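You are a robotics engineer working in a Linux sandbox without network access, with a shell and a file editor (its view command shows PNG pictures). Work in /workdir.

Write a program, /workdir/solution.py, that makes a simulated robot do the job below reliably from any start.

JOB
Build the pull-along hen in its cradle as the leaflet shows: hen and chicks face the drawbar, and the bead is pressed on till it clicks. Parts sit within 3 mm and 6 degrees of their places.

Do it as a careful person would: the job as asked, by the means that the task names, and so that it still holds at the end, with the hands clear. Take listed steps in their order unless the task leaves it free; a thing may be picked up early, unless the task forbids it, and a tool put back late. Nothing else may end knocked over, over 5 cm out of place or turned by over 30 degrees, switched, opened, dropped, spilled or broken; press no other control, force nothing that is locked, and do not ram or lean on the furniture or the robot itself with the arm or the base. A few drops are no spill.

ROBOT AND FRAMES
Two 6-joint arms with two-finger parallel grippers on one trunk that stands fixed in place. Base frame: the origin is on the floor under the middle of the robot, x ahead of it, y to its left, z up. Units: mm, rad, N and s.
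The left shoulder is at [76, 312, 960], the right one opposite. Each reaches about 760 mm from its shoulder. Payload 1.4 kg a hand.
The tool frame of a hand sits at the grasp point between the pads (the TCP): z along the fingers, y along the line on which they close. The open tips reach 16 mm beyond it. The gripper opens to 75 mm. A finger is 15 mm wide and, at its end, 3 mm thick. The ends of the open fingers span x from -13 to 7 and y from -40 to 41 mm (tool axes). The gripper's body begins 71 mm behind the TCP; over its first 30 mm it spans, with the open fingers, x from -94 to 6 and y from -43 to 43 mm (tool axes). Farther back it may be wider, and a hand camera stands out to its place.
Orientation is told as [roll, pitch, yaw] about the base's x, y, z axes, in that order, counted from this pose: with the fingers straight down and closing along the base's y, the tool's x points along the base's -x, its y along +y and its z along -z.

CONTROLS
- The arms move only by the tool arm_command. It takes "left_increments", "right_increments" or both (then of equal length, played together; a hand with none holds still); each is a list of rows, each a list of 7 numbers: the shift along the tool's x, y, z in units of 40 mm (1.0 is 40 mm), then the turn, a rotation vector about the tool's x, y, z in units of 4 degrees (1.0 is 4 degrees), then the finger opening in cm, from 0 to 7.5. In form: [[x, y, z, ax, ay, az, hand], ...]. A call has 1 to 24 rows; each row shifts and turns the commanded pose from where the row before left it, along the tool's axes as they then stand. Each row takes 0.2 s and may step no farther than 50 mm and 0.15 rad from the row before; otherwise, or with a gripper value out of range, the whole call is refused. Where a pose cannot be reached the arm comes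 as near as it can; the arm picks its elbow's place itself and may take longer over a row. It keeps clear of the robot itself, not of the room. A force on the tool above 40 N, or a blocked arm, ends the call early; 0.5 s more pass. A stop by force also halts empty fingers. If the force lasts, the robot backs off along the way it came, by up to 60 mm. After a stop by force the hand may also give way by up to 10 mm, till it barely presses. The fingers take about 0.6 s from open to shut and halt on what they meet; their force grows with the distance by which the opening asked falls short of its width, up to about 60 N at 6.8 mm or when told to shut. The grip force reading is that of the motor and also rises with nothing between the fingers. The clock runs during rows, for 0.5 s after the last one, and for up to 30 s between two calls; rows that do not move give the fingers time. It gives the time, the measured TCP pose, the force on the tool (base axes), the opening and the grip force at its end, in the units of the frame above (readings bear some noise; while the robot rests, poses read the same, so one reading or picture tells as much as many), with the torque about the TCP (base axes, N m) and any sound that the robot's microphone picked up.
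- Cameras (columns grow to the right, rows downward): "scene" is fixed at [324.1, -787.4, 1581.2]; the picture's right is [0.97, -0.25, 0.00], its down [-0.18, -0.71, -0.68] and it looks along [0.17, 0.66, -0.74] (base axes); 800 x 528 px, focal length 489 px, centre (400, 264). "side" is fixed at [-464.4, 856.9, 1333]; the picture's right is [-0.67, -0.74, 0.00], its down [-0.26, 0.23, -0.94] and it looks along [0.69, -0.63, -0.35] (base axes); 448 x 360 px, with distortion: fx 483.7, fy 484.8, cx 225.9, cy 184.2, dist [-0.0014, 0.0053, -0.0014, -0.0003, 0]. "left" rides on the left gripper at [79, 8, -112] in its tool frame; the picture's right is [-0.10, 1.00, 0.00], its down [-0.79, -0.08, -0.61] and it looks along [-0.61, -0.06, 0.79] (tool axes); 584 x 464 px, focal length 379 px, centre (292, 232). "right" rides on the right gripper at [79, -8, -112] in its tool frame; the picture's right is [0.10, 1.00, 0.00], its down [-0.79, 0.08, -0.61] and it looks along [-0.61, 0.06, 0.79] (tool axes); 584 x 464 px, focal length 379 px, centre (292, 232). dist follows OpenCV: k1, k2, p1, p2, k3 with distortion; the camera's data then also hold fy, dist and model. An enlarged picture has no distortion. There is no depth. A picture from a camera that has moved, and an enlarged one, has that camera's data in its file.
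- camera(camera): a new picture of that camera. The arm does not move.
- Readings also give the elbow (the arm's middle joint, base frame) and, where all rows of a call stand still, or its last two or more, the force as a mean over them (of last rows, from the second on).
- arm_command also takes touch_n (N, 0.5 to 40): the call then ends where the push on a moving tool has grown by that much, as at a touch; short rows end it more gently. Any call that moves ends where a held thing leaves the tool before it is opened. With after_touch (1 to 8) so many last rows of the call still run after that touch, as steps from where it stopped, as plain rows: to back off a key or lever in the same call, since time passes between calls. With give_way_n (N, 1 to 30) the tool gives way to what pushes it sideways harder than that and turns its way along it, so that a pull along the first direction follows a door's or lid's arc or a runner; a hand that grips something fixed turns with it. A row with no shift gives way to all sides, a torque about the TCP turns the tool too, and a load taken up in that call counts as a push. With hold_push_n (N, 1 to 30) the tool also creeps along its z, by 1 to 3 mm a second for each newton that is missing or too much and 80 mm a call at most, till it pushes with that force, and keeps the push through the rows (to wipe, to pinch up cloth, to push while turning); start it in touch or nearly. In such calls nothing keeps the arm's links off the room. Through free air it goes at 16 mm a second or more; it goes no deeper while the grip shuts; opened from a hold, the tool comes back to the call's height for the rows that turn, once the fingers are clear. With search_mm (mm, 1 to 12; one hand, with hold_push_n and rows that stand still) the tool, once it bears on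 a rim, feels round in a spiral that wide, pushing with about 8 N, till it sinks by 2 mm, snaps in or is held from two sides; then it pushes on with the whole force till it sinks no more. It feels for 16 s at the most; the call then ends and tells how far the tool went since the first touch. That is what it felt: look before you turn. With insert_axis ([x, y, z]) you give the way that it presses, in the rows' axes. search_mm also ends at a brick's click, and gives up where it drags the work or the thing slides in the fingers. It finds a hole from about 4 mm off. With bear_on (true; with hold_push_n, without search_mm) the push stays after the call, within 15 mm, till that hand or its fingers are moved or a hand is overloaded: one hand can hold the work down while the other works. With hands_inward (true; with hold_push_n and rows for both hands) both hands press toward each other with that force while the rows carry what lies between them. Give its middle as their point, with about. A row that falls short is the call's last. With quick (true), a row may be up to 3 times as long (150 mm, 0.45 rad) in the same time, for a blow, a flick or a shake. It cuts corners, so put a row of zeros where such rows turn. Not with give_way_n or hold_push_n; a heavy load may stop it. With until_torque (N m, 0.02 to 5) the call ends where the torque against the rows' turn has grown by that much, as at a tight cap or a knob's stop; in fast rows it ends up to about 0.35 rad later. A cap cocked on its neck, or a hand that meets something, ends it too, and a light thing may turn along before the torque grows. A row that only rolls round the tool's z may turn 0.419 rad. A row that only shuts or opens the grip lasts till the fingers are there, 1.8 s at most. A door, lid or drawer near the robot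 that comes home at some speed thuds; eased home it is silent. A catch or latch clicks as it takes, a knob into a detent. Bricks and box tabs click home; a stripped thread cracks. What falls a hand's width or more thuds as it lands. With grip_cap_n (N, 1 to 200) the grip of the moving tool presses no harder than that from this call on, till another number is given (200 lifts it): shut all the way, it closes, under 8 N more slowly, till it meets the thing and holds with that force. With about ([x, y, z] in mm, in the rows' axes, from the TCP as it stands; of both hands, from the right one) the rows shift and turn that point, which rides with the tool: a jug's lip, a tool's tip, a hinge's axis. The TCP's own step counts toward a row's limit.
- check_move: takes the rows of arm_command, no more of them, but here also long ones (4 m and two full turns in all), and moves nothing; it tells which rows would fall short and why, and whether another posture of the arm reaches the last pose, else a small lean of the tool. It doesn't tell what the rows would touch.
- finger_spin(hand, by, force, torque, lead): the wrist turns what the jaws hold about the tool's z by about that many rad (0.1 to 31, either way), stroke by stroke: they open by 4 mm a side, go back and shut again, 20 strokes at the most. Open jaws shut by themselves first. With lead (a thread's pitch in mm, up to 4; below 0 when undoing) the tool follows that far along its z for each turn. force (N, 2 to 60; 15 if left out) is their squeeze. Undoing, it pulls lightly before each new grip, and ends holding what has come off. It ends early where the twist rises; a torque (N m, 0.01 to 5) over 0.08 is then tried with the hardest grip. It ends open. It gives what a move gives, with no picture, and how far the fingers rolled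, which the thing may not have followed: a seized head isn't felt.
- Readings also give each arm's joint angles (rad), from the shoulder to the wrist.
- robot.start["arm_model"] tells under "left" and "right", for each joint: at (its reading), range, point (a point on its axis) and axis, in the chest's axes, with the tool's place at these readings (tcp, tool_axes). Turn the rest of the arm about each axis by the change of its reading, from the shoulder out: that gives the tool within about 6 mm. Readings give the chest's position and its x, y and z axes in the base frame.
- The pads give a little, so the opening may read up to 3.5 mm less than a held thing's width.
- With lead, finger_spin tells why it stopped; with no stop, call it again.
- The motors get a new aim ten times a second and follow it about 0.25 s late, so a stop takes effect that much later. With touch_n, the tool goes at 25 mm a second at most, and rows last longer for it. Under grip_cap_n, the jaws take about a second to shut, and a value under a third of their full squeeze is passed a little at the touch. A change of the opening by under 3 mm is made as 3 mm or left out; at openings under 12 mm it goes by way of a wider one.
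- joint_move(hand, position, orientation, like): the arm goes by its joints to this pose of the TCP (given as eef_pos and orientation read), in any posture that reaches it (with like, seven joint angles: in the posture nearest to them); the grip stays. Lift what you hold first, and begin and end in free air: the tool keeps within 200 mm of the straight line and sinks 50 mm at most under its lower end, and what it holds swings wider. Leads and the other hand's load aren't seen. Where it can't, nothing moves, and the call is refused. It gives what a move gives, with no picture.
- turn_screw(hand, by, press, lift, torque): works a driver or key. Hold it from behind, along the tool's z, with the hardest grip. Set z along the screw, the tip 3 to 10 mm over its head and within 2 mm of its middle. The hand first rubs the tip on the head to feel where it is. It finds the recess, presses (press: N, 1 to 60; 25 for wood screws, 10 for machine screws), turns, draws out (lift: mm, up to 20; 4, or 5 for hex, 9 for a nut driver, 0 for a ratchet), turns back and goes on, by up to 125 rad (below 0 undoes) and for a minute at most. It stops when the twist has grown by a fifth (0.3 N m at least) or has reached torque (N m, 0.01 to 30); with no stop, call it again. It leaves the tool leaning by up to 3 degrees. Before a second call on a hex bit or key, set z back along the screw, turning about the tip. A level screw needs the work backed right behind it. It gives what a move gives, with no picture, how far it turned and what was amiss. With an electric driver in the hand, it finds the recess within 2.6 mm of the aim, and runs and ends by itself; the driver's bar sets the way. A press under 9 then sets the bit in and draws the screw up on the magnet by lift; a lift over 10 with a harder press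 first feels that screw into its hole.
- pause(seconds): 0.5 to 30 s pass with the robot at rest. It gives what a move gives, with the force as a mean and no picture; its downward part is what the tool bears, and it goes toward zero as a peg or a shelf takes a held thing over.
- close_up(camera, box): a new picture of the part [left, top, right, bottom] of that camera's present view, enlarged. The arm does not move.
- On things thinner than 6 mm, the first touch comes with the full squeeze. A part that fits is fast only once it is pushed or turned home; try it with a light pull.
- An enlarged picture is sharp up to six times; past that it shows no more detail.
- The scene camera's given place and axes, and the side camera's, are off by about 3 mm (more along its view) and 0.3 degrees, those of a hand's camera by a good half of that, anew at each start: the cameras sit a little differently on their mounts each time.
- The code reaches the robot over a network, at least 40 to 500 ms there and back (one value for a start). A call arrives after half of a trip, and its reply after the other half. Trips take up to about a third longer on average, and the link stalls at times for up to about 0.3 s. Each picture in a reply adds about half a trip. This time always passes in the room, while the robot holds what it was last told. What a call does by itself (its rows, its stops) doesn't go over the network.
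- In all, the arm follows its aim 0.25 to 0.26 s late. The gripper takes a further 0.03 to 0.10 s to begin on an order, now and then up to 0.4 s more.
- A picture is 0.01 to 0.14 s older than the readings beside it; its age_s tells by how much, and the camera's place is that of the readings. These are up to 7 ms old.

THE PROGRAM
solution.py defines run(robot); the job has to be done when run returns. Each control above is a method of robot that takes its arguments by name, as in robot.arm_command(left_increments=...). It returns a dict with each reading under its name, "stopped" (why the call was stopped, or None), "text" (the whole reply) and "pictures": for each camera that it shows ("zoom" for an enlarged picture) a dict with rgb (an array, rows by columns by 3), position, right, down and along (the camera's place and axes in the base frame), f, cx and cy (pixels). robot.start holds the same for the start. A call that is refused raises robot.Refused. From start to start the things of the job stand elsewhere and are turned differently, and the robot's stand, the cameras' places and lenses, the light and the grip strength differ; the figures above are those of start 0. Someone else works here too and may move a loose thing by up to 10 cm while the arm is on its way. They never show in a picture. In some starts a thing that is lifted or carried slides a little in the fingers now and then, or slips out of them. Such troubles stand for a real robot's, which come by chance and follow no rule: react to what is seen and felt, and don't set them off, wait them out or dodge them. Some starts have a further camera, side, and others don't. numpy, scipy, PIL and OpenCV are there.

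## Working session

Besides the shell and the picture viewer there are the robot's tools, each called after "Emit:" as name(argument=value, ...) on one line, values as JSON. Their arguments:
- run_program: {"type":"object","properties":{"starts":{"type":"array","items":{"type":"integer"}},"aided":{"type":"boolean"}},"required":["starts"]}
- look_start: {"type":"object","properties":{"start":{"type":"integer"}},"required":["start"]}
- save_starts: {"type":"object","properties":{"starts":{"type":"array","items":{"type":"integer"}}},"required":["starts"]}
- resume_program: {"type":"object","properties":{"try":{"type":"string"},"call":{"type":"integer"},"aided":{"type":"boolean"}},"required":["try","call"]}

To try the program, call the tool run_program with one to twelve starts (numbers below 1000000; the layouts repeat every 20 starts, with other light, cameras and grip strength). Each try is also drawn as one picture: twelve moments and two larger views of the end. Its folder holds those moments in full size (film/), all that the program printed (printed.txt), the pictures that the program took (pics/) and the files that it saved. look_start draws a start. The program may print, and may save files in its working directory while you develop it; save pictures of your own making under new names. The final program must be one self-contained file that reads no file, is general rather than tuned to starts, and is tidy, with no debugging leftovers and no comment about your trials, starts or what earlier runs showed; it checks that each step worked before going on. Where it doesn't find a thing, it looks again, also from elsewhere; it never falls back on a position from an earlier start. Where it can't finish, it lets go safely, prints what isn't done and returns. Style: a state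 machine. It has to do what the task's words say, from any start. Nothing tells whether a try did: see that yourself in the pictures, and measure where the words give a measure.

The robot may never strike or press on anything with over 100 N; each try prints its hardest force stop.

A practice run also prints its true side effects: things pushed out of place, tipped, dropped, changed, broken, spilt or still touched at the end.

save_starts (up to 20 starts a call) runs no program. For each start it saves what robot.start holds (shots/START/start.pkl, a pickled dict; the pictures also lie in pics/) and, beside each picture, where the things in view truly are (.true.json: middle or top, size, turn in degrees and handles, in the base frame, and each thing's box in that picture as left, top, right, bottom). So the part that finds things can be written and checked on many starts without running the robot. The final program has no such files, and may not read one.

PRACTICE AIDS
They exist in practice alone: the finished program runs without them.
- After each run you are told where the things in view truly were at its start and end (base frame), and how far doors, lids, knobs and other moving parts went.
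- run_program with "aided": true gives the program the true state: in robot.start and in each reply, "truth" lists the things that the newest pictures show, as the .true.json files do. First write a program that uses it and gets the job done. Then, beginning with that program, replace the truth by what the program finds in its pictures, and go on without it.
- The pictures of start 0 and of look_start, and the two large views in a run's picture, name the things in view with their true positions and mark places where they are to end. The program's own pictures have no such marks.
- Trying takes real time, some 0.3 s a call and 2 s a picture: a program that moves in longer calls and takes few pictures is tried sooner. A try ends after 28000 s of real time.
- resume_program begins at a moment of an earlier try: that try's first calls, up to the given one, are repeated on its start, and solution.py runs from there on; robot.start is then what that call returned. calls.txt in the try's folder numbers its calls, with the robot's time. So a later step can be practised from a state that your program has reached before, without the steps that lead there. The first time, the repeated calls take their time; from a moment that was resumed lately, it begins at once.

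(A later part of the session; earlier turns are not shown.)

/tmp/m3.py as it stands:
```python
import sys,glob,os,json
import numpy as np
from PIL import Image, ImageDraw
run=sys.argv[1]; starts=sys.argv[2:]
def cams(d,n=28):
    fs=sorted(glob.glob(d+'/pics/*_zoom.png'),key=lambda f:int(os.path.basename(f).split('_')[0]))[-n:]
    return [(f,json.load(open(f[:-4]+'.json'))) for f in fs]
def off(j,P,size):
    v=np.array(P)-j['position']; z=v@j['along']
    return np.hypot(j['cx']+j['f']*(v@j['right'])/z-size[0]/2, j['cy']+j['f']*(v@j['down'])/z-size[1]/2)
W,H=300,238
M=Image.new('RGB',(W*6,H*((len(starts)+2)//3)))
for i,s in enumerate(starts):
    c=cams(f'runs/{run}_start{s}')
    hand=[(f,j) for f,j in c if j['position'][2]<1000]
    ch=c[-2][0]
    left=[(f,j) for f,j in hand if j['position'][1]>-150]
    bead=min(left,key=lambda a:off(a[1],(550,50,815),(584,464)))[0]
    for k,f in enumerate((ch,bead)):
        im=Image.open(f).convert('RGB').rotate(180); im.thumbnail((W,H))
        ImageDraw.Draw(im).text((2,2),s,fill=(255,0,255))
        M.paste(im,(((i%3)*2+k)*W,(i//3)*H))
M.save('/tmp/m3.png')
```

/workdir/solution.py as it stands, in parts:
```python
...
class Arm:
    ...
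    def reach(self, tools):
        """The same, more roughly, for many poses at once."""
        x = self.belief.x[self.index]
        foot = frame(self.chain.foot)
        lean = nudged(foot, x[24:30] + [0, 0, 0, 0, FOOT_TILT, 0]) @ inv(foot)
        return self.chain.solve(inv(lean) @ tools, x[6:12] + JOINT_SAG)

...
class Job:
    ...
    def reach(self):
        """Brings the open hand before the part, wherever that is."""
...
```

Emit:
run_program(starts=[21,25,33,66,112,152,158,171], aided=true)

```text
start 21: the program ran to its end; ended at 2305 s after 4807 calls; force stops 0; side effects: none; picture: runs/077_start21/film.png
truly, at the start (base frame, mm): red wheel middle [579.0, 276.0, 773.0], turned -85.0 degrees; walnut linchpin middle [502.0, 295.0, 763.0], turned -85.0 degrees; red wheel middle [586.0, 182.0, 773.0], turned -85.0 degrees; walnut linchpin middle [506.0, 247.0, 763.0], turned -85.0 degrees; red wheel middle [649.0, 281.0, 773.0], turned -85.0 degrees; walnut linchpin middle [510.0, 199.0, 763.0], turned -85.0 degrees; red wheel middle [656.0, 188.0, 773.0], turned -85.0 degrees; walnut linchpin middle [514.0, 151.0, 763.0], turned -85.0 degrees; walnut drawbar middle [379.0, 311.0, 745.0], turned -60.0 degrees; wooden hen middle [657.0, -399.0, 816.0], turned -88.0 degrees; walnut wing middle [507.0, -401.0, 764.0], turned -88.0 degrees; walnut wing middle [510.0, -477.0, 764.0], turned -88.0 degrees; red comb middle [505.0, -335.0, 768.0], turned -88.0 degrees; teal tail feather middle [579.0, -327.0, 786.0], turned -88.0 degrees; orange tail feather middle [582.0, -400.0, 784.0], turned -88.0 degrees; blue tail feather middle [584.0, -474.0, 776.0], turned -88.0 degrees
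truly, at the end (base frame, mm): red wheel middle [507.0, -207.0, 785.0], turned -90.0 degrees; walnut linchpin middle [489.0, 8.0, 791.0], turned -90.0 degrees; red wheel middle [590.0, -208.0, 785.0], turned -90.0 degrees; walnut linchpin middle [613.0, 8.0, 790.0], turned -76.0 degrees; red wheel middle [592.0, 8.0, 785.0], turned -90.0 degrees; walnut linchpin middle [487.0, -207.0, 791.0], turned -137.0 degrees; red wheel middle [509.0, 9.0, 785.0], turned -90.0 degrees; walnut linchpin middle [611.0, -208.0, 791.0], turned -157.0 degrees; walnut drawbar middle [551.0, 75.0, 802.0], turned -90.0 degrees; wooden hen middle [657.0, -399.0, 816.0], turned -88.0 degrees; walnut wing middle [507.0, -401.0, 764.0], turned -88.0 degrees; walnut wing middle [510.0, -477.0, 764.0], turned -88.0 degrees; red comb middle [505.0, -335.0, 768.0], turned -88.0 degrees; teal tail feather middle [579.0, -327.0, 786.0], turned -88.0 degrees; orange tail feather middle [582.0, -400.0, 784.0], turned -88.0 degrees; blue tail feather middle [584.0, -474.0, 776.0], turned -88.0 degrees

start 25: the program ran to its end; ended at 459 s after 1356 calls; force stops 0; side effects: none; picture: runs/077_start25/film.png
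truly, at the start (base frame, mm): red wheel middle [612.0, 277.0, 773.0], turned -116.0 degrees; walnut linchpin middle [555.0, 332.0, 763.0], turned -116.0 degrees; red wheel middle [571.0, 192.0, 773.0], turned -116.0 degrees; walnut linchpin middle [534.0, 288.0, 763.0], turned -116.0 degrees; red wheel middle [675.0, 246.0, 773.0], turned -116.0 degrees; walnut linchpin middle [513.0, 245.0, 763.0], turned -116.0 degrees; red wheel middle [634.0, 161.0, 773.0], turned -116.0 degrees; walnut linchpin middle [493.0, 202.0, 763.0], turned -116.0 degrees; walnut drawbar middle [410.0, 244.0, 745.0], turned -79.0 degrees; wooden hen middle [658.0, -411.0, 816.0], turned -83.0 degrees; walnut wing middle [509.0, -425.0, 764.0], turned -83.0 degrees; walnut wing middle [517.0, -500.0, 764.0], turned -83.0 degrees; red comb middle [501.0, -359.0, 768.0], turned -83.0 degrees; teal tail feather middle [575.0, -345.0, 786.0], turned -83.0 degrees; orange tail feather middle [583.0, -418.0, 784.0], turned -83.0 degrees; blue tail feather middle [592.0, -491.0, 776.0], turned -83.0 degrees
truly, at the end (base frame, mm): red wheel middle [612.0, 277.0, 773.0], turned -116.0 degrees; walnut linchpin middle [555.0, 332.0, 763.0], turned -116.0 degrees; red wheel middle [571.0, 192.0, 773.0], turned -116.0 degrees; walnut linchpin middle [534.0, 288.0, 763.0], turned -116.0 degrees; red wheel middle [675.0, 246.0, 773.0], turned -116.0 degrees; walnut linchpin middle [513.0, 245.0, 763.0], turned -116.0 degrees; red wheel middle [634.0, 161.0, 773.0], turned -116.0 degrees; walnut linchpin middle [493.0, 202.0, 763.0], turned -116.0 degrees; walnut drawbar middle [410.0, 244.0, 745.0], turned -79.0 degrees; wooden hen middle [658.0, -411.0, 816.0], turned -83.0 degrees; walnut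 wing middle [509.0, -425.0, 764.0], turned -83.0 degrees; walnut wing middle [517.0, -500.0, 764.0], turned -83.0 degrees; red comb middle [501.0, -359.0, 768.0], turned -83.0 degrees; teal tail feather middle [575.0, -345.0, 786.0], turned -83.0 degrees; orange tail feather middle [583.0, -418.0, 784.0], turned -83.0 degrees; blue tail feather middle [592.0, -491.0, 776.0], turned -83.0 degrees

start 33: the program ran to its end; ended at 2405 s after 5350 calls; force stops 0; side effects: none; picture: runs/077_start33/film.png
truly, at the start (base frame, mm): red wheel middle [600.0, 257.0, 773.0], turned -83.0 degrees; walnut linchpin middle [522.0, 273.0, 763.0], turned -83.0 degrees; red wheel middle [611.0, 164.0, 773.0], turned -83.0 degrees; walnut linchpin middle [528.0, 225.0, 763.0], turned -83.0 degrees; red wheel middle [669.0, 266.0, 773.0], turned -83.0 degrees; walnut linchpin middle [534.0, 177.0, 763.0], turned -83.0 degrees; red wheel middle [681.0, 173.0, 773.0], turned -83.0 degrees; walnut linchpin middle [540.0, 130.0, 763.0], turned -83.0 degrees; walnut drawbar middle [418.0, 251.0, 745.0], turned -98.0 degrees; wooden hen middle [635.0, -426.0, 816.0], turned -78.0 degrees; walnut wing middle [488.0, -454.0, 764.0], turned -78.0 degrees; walnut wing middle [504.0, -529.0, 764.0], turned -78.0 degrees; red comb middle [474.0, -390.0, 768.0], turned -78.0 degrees; teal tail feather middle [546.0, -368.0, 786.0], turned -78.0 degrees; orange tail feather middle [562.0, -440.0, 784.0], turned -78.0 degrees; blue tail feather middle [577.0, -512.0, 776.0], turned -78.0 degrees
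truly, at the end (base frame, mm): red wheel middle [508.0, -207.0, 785.0], turned -91.0 degrees; walnut linchpin middle [613.0, 7.0, 790.0], turned -77.0 degrees; red wheel middle [590.0, -208.0, 785.0], turned -91.0 degrees; walnut linchpin middle [490.0, 9.0, 790.0], turned -78.0 degrees; red wheel middle [592.0, 8.0, 785.0], turned -91.0 degrees; walnut linchpin middle [610.0, -209.0, 791.0], turned -137.0 degrees; red wheel middle [510.0, 9.0, 785.0], turned -91.0 degrees; walnut linchpin middle [487.0, -207.0, 791.0], turned -128.0 degrees; walnut drawbar middle [552.0, 75.0, 802.0], turned -91.0 degrees; wooden hen middle [551.0, -27.0, 850.0], turned -91.0 degrees; walnut wing middle [566.0, -31.0, 843.0], turned -91.0 degrees; walnut wing middle [535.0, -31.0, 843.0], turned -91.0 degrees; red comb middle [551.0, 6.0, 924.0], turned -91.0 degrees; teal tail feather middle [550.0, -45.0, 898.0], turned -91.0 degrees; orange tail feather middle [550.0, -68.0, 896.0], turned -91.0 degrees; blue tail feather middle [550.0, -92.0, 888.0], turned -91.0 degrees

start 66: the program ran to its end; ended at 2056 s after 3871 calls; force stops 0; side effects: none; picture: runs/077_start66/film.png
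truly, at the start (base frame, mm): red wheel middle [561.0, 314.0, 773.0], turned -72.0 degrees; walnut linchpin middle [482.0, 315.0, 763.0], turned -72.0 degrees; red wheel middle [590.0, 225.0, 773.0], turned -72.0 degrees; walnut linchpin middle [497.0, 270.0, 763.0], turned -72.0 degrees; red wheel middle [628.0, 335.0, 773.0], turned -72.0 degrees; walnut linchpin middle [511.0, 224.0, 763.0], turned -72.0 degrees; red wheel middle [656.0, 246.0, 773.0], turned -72.0 degrees; walnut linchpin middle [526.0, 178.0, 763.0], turned -72.0 degrees; walnut drawbar middle [374.0, 319.0, 745.0], turned -94.0 degrees; wooden hen middle [712.0, -474.0, 816.0], turned -89.0 degrees; walnut wing middle [562.0, -474.0, 764.0], turned -89.0 degrees; walnut wing middle [564.0, -550.0, 764.0], turned -89.0 degrees; red comb middle [561.0, -408.0, 768.0], turned -89.0 degrees; teal tail feather middle [636.0, -401.0, 786.0], turned -89.0 degrees; orange tail feather middle [637.0, -474.0, 784.0], turned -89.0 degrees; blue tail feather middle [639.0, -548.0, 776.0], turned -89.0 degrees
truly, at the end (base frame, mm): red wheel middle [508.0, -208.0, 785.0], turned -91.0 degrees; walnut linchpin middle [489.0, 8.0, 790.0], turned -77.0 degrees; red wheel middle [590.0, -209.0, 785.0], turned -91.0 degrees; walnut linchpin middle [613.0, 7.0, 790.0], turned -65.0 degrees; red wheel middle [592.0, 7.0, 785.0], turned -91.0 degrees; walnut linchpin middle [487.0, -208.0, 790.0], turned -132.0 degrees; red wheel middle [510.0, 8.0, 785.0], turned -91.0 degrees; walnut linchpin middle [611.0, -209.0, 791.0], turned -113.0 degrees; walnut drawbar middle [553.0, 73.0, 802.0], turned -94.0 degrees; wooden hen middle [551.0, -28.0, 850.0], turned -90.0 degrees; walnut wing middle [566.0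, -32.0, 843.0], turned -90.0 degrees; walnut wing middle [535.0, -32.0, 843.0], turned -90.0 degrees; red comb middle [551.0, 5.0, 924.0], turned -90.0 degrees; teal tail feather middle [551.0, -46.0, 898.0], turned -90.0 degrees; orange tail feather middle [551.0, -69.0, 896.0], turned -90.0 degrees; blue tail feather middle [551.0, -94.0, 888.0], turned -90.0 degrees

start 112: the program ran to its end; ended at 2518 s after 3848 calls; force stops 0; side effects: none; picture: runs/077_start112/film.png
truly, at the start (base frame, mm): red wheel middle [648.0, 319.0, 773.0], turned -104.0 degrees; walnut linchpin middle [581.0, 361.0, 763.0], turned -104.0 degrees; red wheel middle [626.0, 228.0, 773.0], turned -104.0 degrees; walnut linchpin middle [570.0, 314.0, 763.0], turned -104.0 degrees; red wheel middle [716.0, 302.0, 773.0], turned -104.0 degrees; walnut linchpin middle [558.0, 268.0, 763.0], turned -104.0 degrees; red wheel middle [694.0, 211.0, 773.0], turned -104.0 degrees; walnut linchpin middle [547.0, 221.0, 763.0], turned -104.0 degrees; walnut drawbar middle [469.0, 339.0, 745.0], turned -99.0 degrees; wooden hen middle [614.0, -511.0, 816.0], turned -115.0 degrees; walnut wing middle [479.0, -445.0, 764.0], turned -115.0 degrees; walnut wing middle [447.0, -513.0, 764.0], turned -115.0 degrees; red comb middle [507.0, -385.0, 768.0], turned -115.0 degrees; teal tail feather middle [577.0, -411.0, 786.0], turned -115.0 degrees; orange tail feather middle [546.0, -478.0, 784.0], turned -115.0 degrees; blue tail feather middle [515.0, -544.0, 776.0], turned -115.0 degrees
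truly, at the end (base frame, mm): red wheel middle [590.0, 9.0, 785.0], turned -90.0 degrees; walnut linchpin middle [487.0, -208.0, 790.0], turned -138.0 degrees; red wheel middle [508.0, -208.0, 785.0], turned -90.0 degrees; walnut linchpin middle [612.0, 8.0, 790.0], turned -108.0 degrees; red wheel middle [508.0, 9.0, 785.0], turned -90.0 degrees; walnut linchpin middle [611.0, -208.0, 790.0], turned -136.0 degrees; red wheel middle [590.0, -208.0, 785.0], turned -90.0 degrees; walnut linchpin middle [488.0, 8.0, 790.0], turned -103.0 degrees; walnut drawbar middle [549.0, 75.0, 802.0], turned -90.0 degrees; wooden hen middle [549.0, -26.0, 850.0], turned -90.0 degrees; walnut wing middle [478.0, -448.0, 766.0], turned -116.0 degrees; walnut wing middle [466.0, -489.0, 772.0], turned -156.0 degrees; red comb middle [508.0, -384.0, 768.0], turned -115.0 degrees; teal tail feather middle [578.0, -411.0, 786.0], turned -115.0 degrees; orange tail feather middle [547.0, -477.0, 784.0], turned -115.0 degrees; blue tail feather middle [515.0, -544.0, 776.0], turned -115.0 degrees

start 152: the program ran to its end; ended at 2312 s after 3771 calls; force stops 0; side effects: none; picture: runs/077_start152/film.png
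truly, at the start (base frame, mm): red wheel middle [648.0, 319.0, 773.0], turned -104.0 degrees; walnut linchpin middle [581.0, 361.0, 763.0], turned -104.0 degrees; red wheel middle [626.0, 228.0, 773.0], turned -104.0 degrees; walnut linchpin middle [570.0, 314.0, 763.0], turned -104.0 degrees; red wheel middle [716.0, 302.0, 773.0], turned -104.0 degrees; walnut linchpin middle [558.0, 268.0, 763.0], turned -104.0 degrees; red wheel middle [694.0, 211.0, 773.0], turned -104.0 degrees; walnut linchpin middle [547.0, 221.0, 763.0], turned -104.0 degrees; walnut drawbar middle [469.0, 339.0, 745.0], turned -99.0 degrees; wooden hen middle [614.0, -511.0, 816.0], turned -115.0 degrees; walnut wing middle [479.0, -445.0, 764.0], turned -115.0 degrees; walnut wing middle [447.0, -513.0, 764.0], turned -115.0 degrees; red comb middle [507.0, -385.0, 768.0], turned -115.0 degrees; teal tail feather middle [577.0, -411.0, 786.0], turned -115.0 degrees; orange tail feather middle [546.0, -478.0, 784.0], turned -115.0 degrees; blue tail feather middle [515.0, -544.0, 776.0], turned -115.0 degrees
truly, at the end (base frame, mm): red wheel middle [591.0, 8.0, 785.0], turned -90.0 degrees; walnut linchpin middle [487.0, -208.0, 790.0], turned -135.0 degrees; red wheel middle [506.0, -208.0, 785.0], turned -90.0 degrees; walnut linchpin middle [488.0, 8.0, 791.0], turned -102.0 degrees; red wheel middle [508.0, 8.0, 785.0], turned -90.0 degrees; walnut linchpin middle [611.0, -208.0, 790.0], turned -137.0 degrees; red wheel middle [590.0, -208.0, 785.0], turned -90.0 degrees; walnut linchpin middle [611.0, 8.0, 790.0], turned -101.0 degrees; walnut drawbar middle [550.0, 74.0, 802.0], turned -90.0 degrees; wooden hen middle [550.0, -27.0, 850.0], turned -91.0 degrees; walnut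 wing middle [534.0, -31.0, 843.0], turned -91.0 degrees; walnut wing middle [565.0, -32.0, 843.0], turned -91.0 degrees; red comb middle [550.0, 5.0, 924.0], turned -90.0 degrees; teal tail feather middle [550.0, -46.0, 898.0], turned -91.0 degrees; orange tail feather middle [549.0, -69.0, 896.0], turned -91.0 degrees; blue tail feather middle [549.0, -93.0, 888.0], turned -91.0 degrees

start 158: the program ran to its end; ended at 2107 s after 6898 calls; force stops 0; side effects: none; picture: runs/077_start158/film.png
truly, at the start (base frame, mm): red wheel middle [597.0, 279.0, 773.0], turned -125.0 degrees; walnut linchpin middle [550.0, 343.0, 763.0], turned -125.0 degrees; red wheel middle [542.0, 203.0, 773.0], turned -125.0 degrees; walnut linchpin middle [523.0, 304.0, 763.0], turned -125.0 degrees; red wheel middle [654.0, 239.0, 773.0], turned -125.0 degrees; walnut linchpin middle [495.0, 265.0, 763.0], turned -125.0 degrees; red wheel middle [599.0, 162.0, 773.0], turned -125.0 degrees; walnut linchpin middle [467.0, 226.0, 763.0], turned -125.0 degrees; walnut drawbar middle [360.0, 282.0, 745.0], turned -85.0 degrees; wooden hen middle [659.0, -453.0, 816.0], turned -93.0 degrees; walnut wing middle [509.0, -442.0, 764.0], turned -93.0 degrees; walnut wing middle [505.0, -518.0, 764.0], turned -93.0 degrees; red comb middle [513.0, -376.0, 768.0], turned -93.0 degrees; teal tail feather middle [588.0, -374.0, 786.0], turned -93.0 degrees; orange tail feather middle [584.0, -447.0, 784.0], turned -93.0 degrees; blue tail feather middle [580.0, -521.0, 776.0], turned -93.0 degrees
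truly, at the end (base frame, mm): red wheel middle [509.0, 8.0, 785.0], turned -90.0 degrees; walnut linchpin middle [488.0, -207.0, 790.0], turned -139.0 degrees; red wheel middle [509.0, -208.0, 785.0], turned -90.0 degrees; walnut linchpin middle [613.0, 8.0, 790.0], turned -126.0 degrees; red wheel middle [592.0, 9.0, 785.0], turned -90.0 degrees; walnut linchpin middle [489.0, 9.0, 791.0], turned -126.0 degrees; red wheel middle [591.0, -208.0, 785.0], turned -90.0 degrees; walnut linchpin middle [612.0, -208.0, 791.0], turned 157.0 degrees; walnut drawbar middle [551.0, 75.0, 802.0], turned -90.0 degrees; wooden hen middle [551.0, -27.0, 850.0], turned -89.0 degrees; walnut wing middle [566.0, -31.0, 843.0], turned -89.0 degrees; walnut wing middle [535.0, -31.0, 843.0], turned -89.0 degrees; red comb middle [550.0, 6.0, 924.0], turned -89.0 degrees; teal tail feather middle [551.0, -45.0, 898.0], turned -90.0 degrees; orange tail feather middle [551.0, -68.0, 896.0], turned -89.0 degrees; blue tail feather middle [551.0, -92.0, 888.0], turned -89.0 degrees

start 171: the program ran to its end; ended at 2839 s after 5864 calls; force stops 0; side effects: none; picture: runs/077_start171/film.png
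truly, at the start (base frame, mm): red wheel middle [634.0, 327.0, 773.0], turned -97.0 degrees; walnut linchpin middle [563.0, 361.0, 763.0], turned -97.0 degrees; red wheel middle [623.0, 234.0, 773.0], turned -97.0 degrees; walnut linchpin middle [557.0, 313.0, 763.0], turned -97.0 degrees; red wheel middle [704.0, 318.0, 773.0], turned -97.0 degrees; walnut linchpin middle [551.0, 266.0, 763.0], turned -97.0 degrees; red wheel middle [692.0, 225.0, 773.0], turned -97.0 degrees; walnut linchpin middle [545.0, 218.0, 763.0], turned -97.0 degrees; walnut drawbar middle [474.0, 223.0, 745.0], turned -76.0 degrees; wooden hen middle [612.0, -488.0, 816.0], turned -100.0 degrees; walnut wing middle [465.0, -458.0, 764.0], turned -100.0 degrees; walnut wing middle [451.0, -533.0, 764.0], turned -100.0 degrees; red comb middle [477.0, -393.0, 768.0], turned -100.0 degrees; teal tail feather middle [552.0, -401.0, 786.0], turned -100.0 degrees; orange tail feather middle [539.0, -473.0, 784.0], turned -100.0 degrees; blue tail feather middle [525.0, -546.0, 776.0], turned -100.0 degrees
truly, at the end (base frame, mm): red wheel middle [508.0, -207.0, 785.0], turned -91.0 degrees; walnut linchpin middle [611.0, -208.0, 790.0], turned -137.0 degrees; red wheel middle [590.0, -208.0, 785.0], turned -91.0 degrees; walnut linchpin middle [488.0, 9.0, 790.0], turned -89.0 degrees; red wheel middle [510.0, 9.0, 785.0], turned -91.0 degrees; walnut linchpin middle [613.0, 7.0, 790.0], turned -90.0 degrees; red wheel middle [592.0, 8.0, 785.0], turned -91.0 degrees; walnut linchpin middle [487.0, -207.0, 791.0], turned -155.0 degrees; walnut drawbar middle [551.0, 74.0, 802.0], turned -91.0 degrees; wooden hen middle [550.0, -27.0, 850.0], turned -91.0 degrees; walnut wing middle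 [534.0, -31.0, 843.0], turned -91.0 degrees; walnut wing middle [566.0, -31.0, 843.0], turned -91.0 degrees; red comb middle [550.0, 6.0, 924.0], turned -90.0 degrees; teal tail feather middle [550.0, -46.0, 898.0], turned -91.0 degrees; orange tail feather middle [550.0, -69.0, 896.0], turned -90.0 degrees; blue tail feather middle [550.0, -93.0, 888.0], turned -91.0 degrees
```

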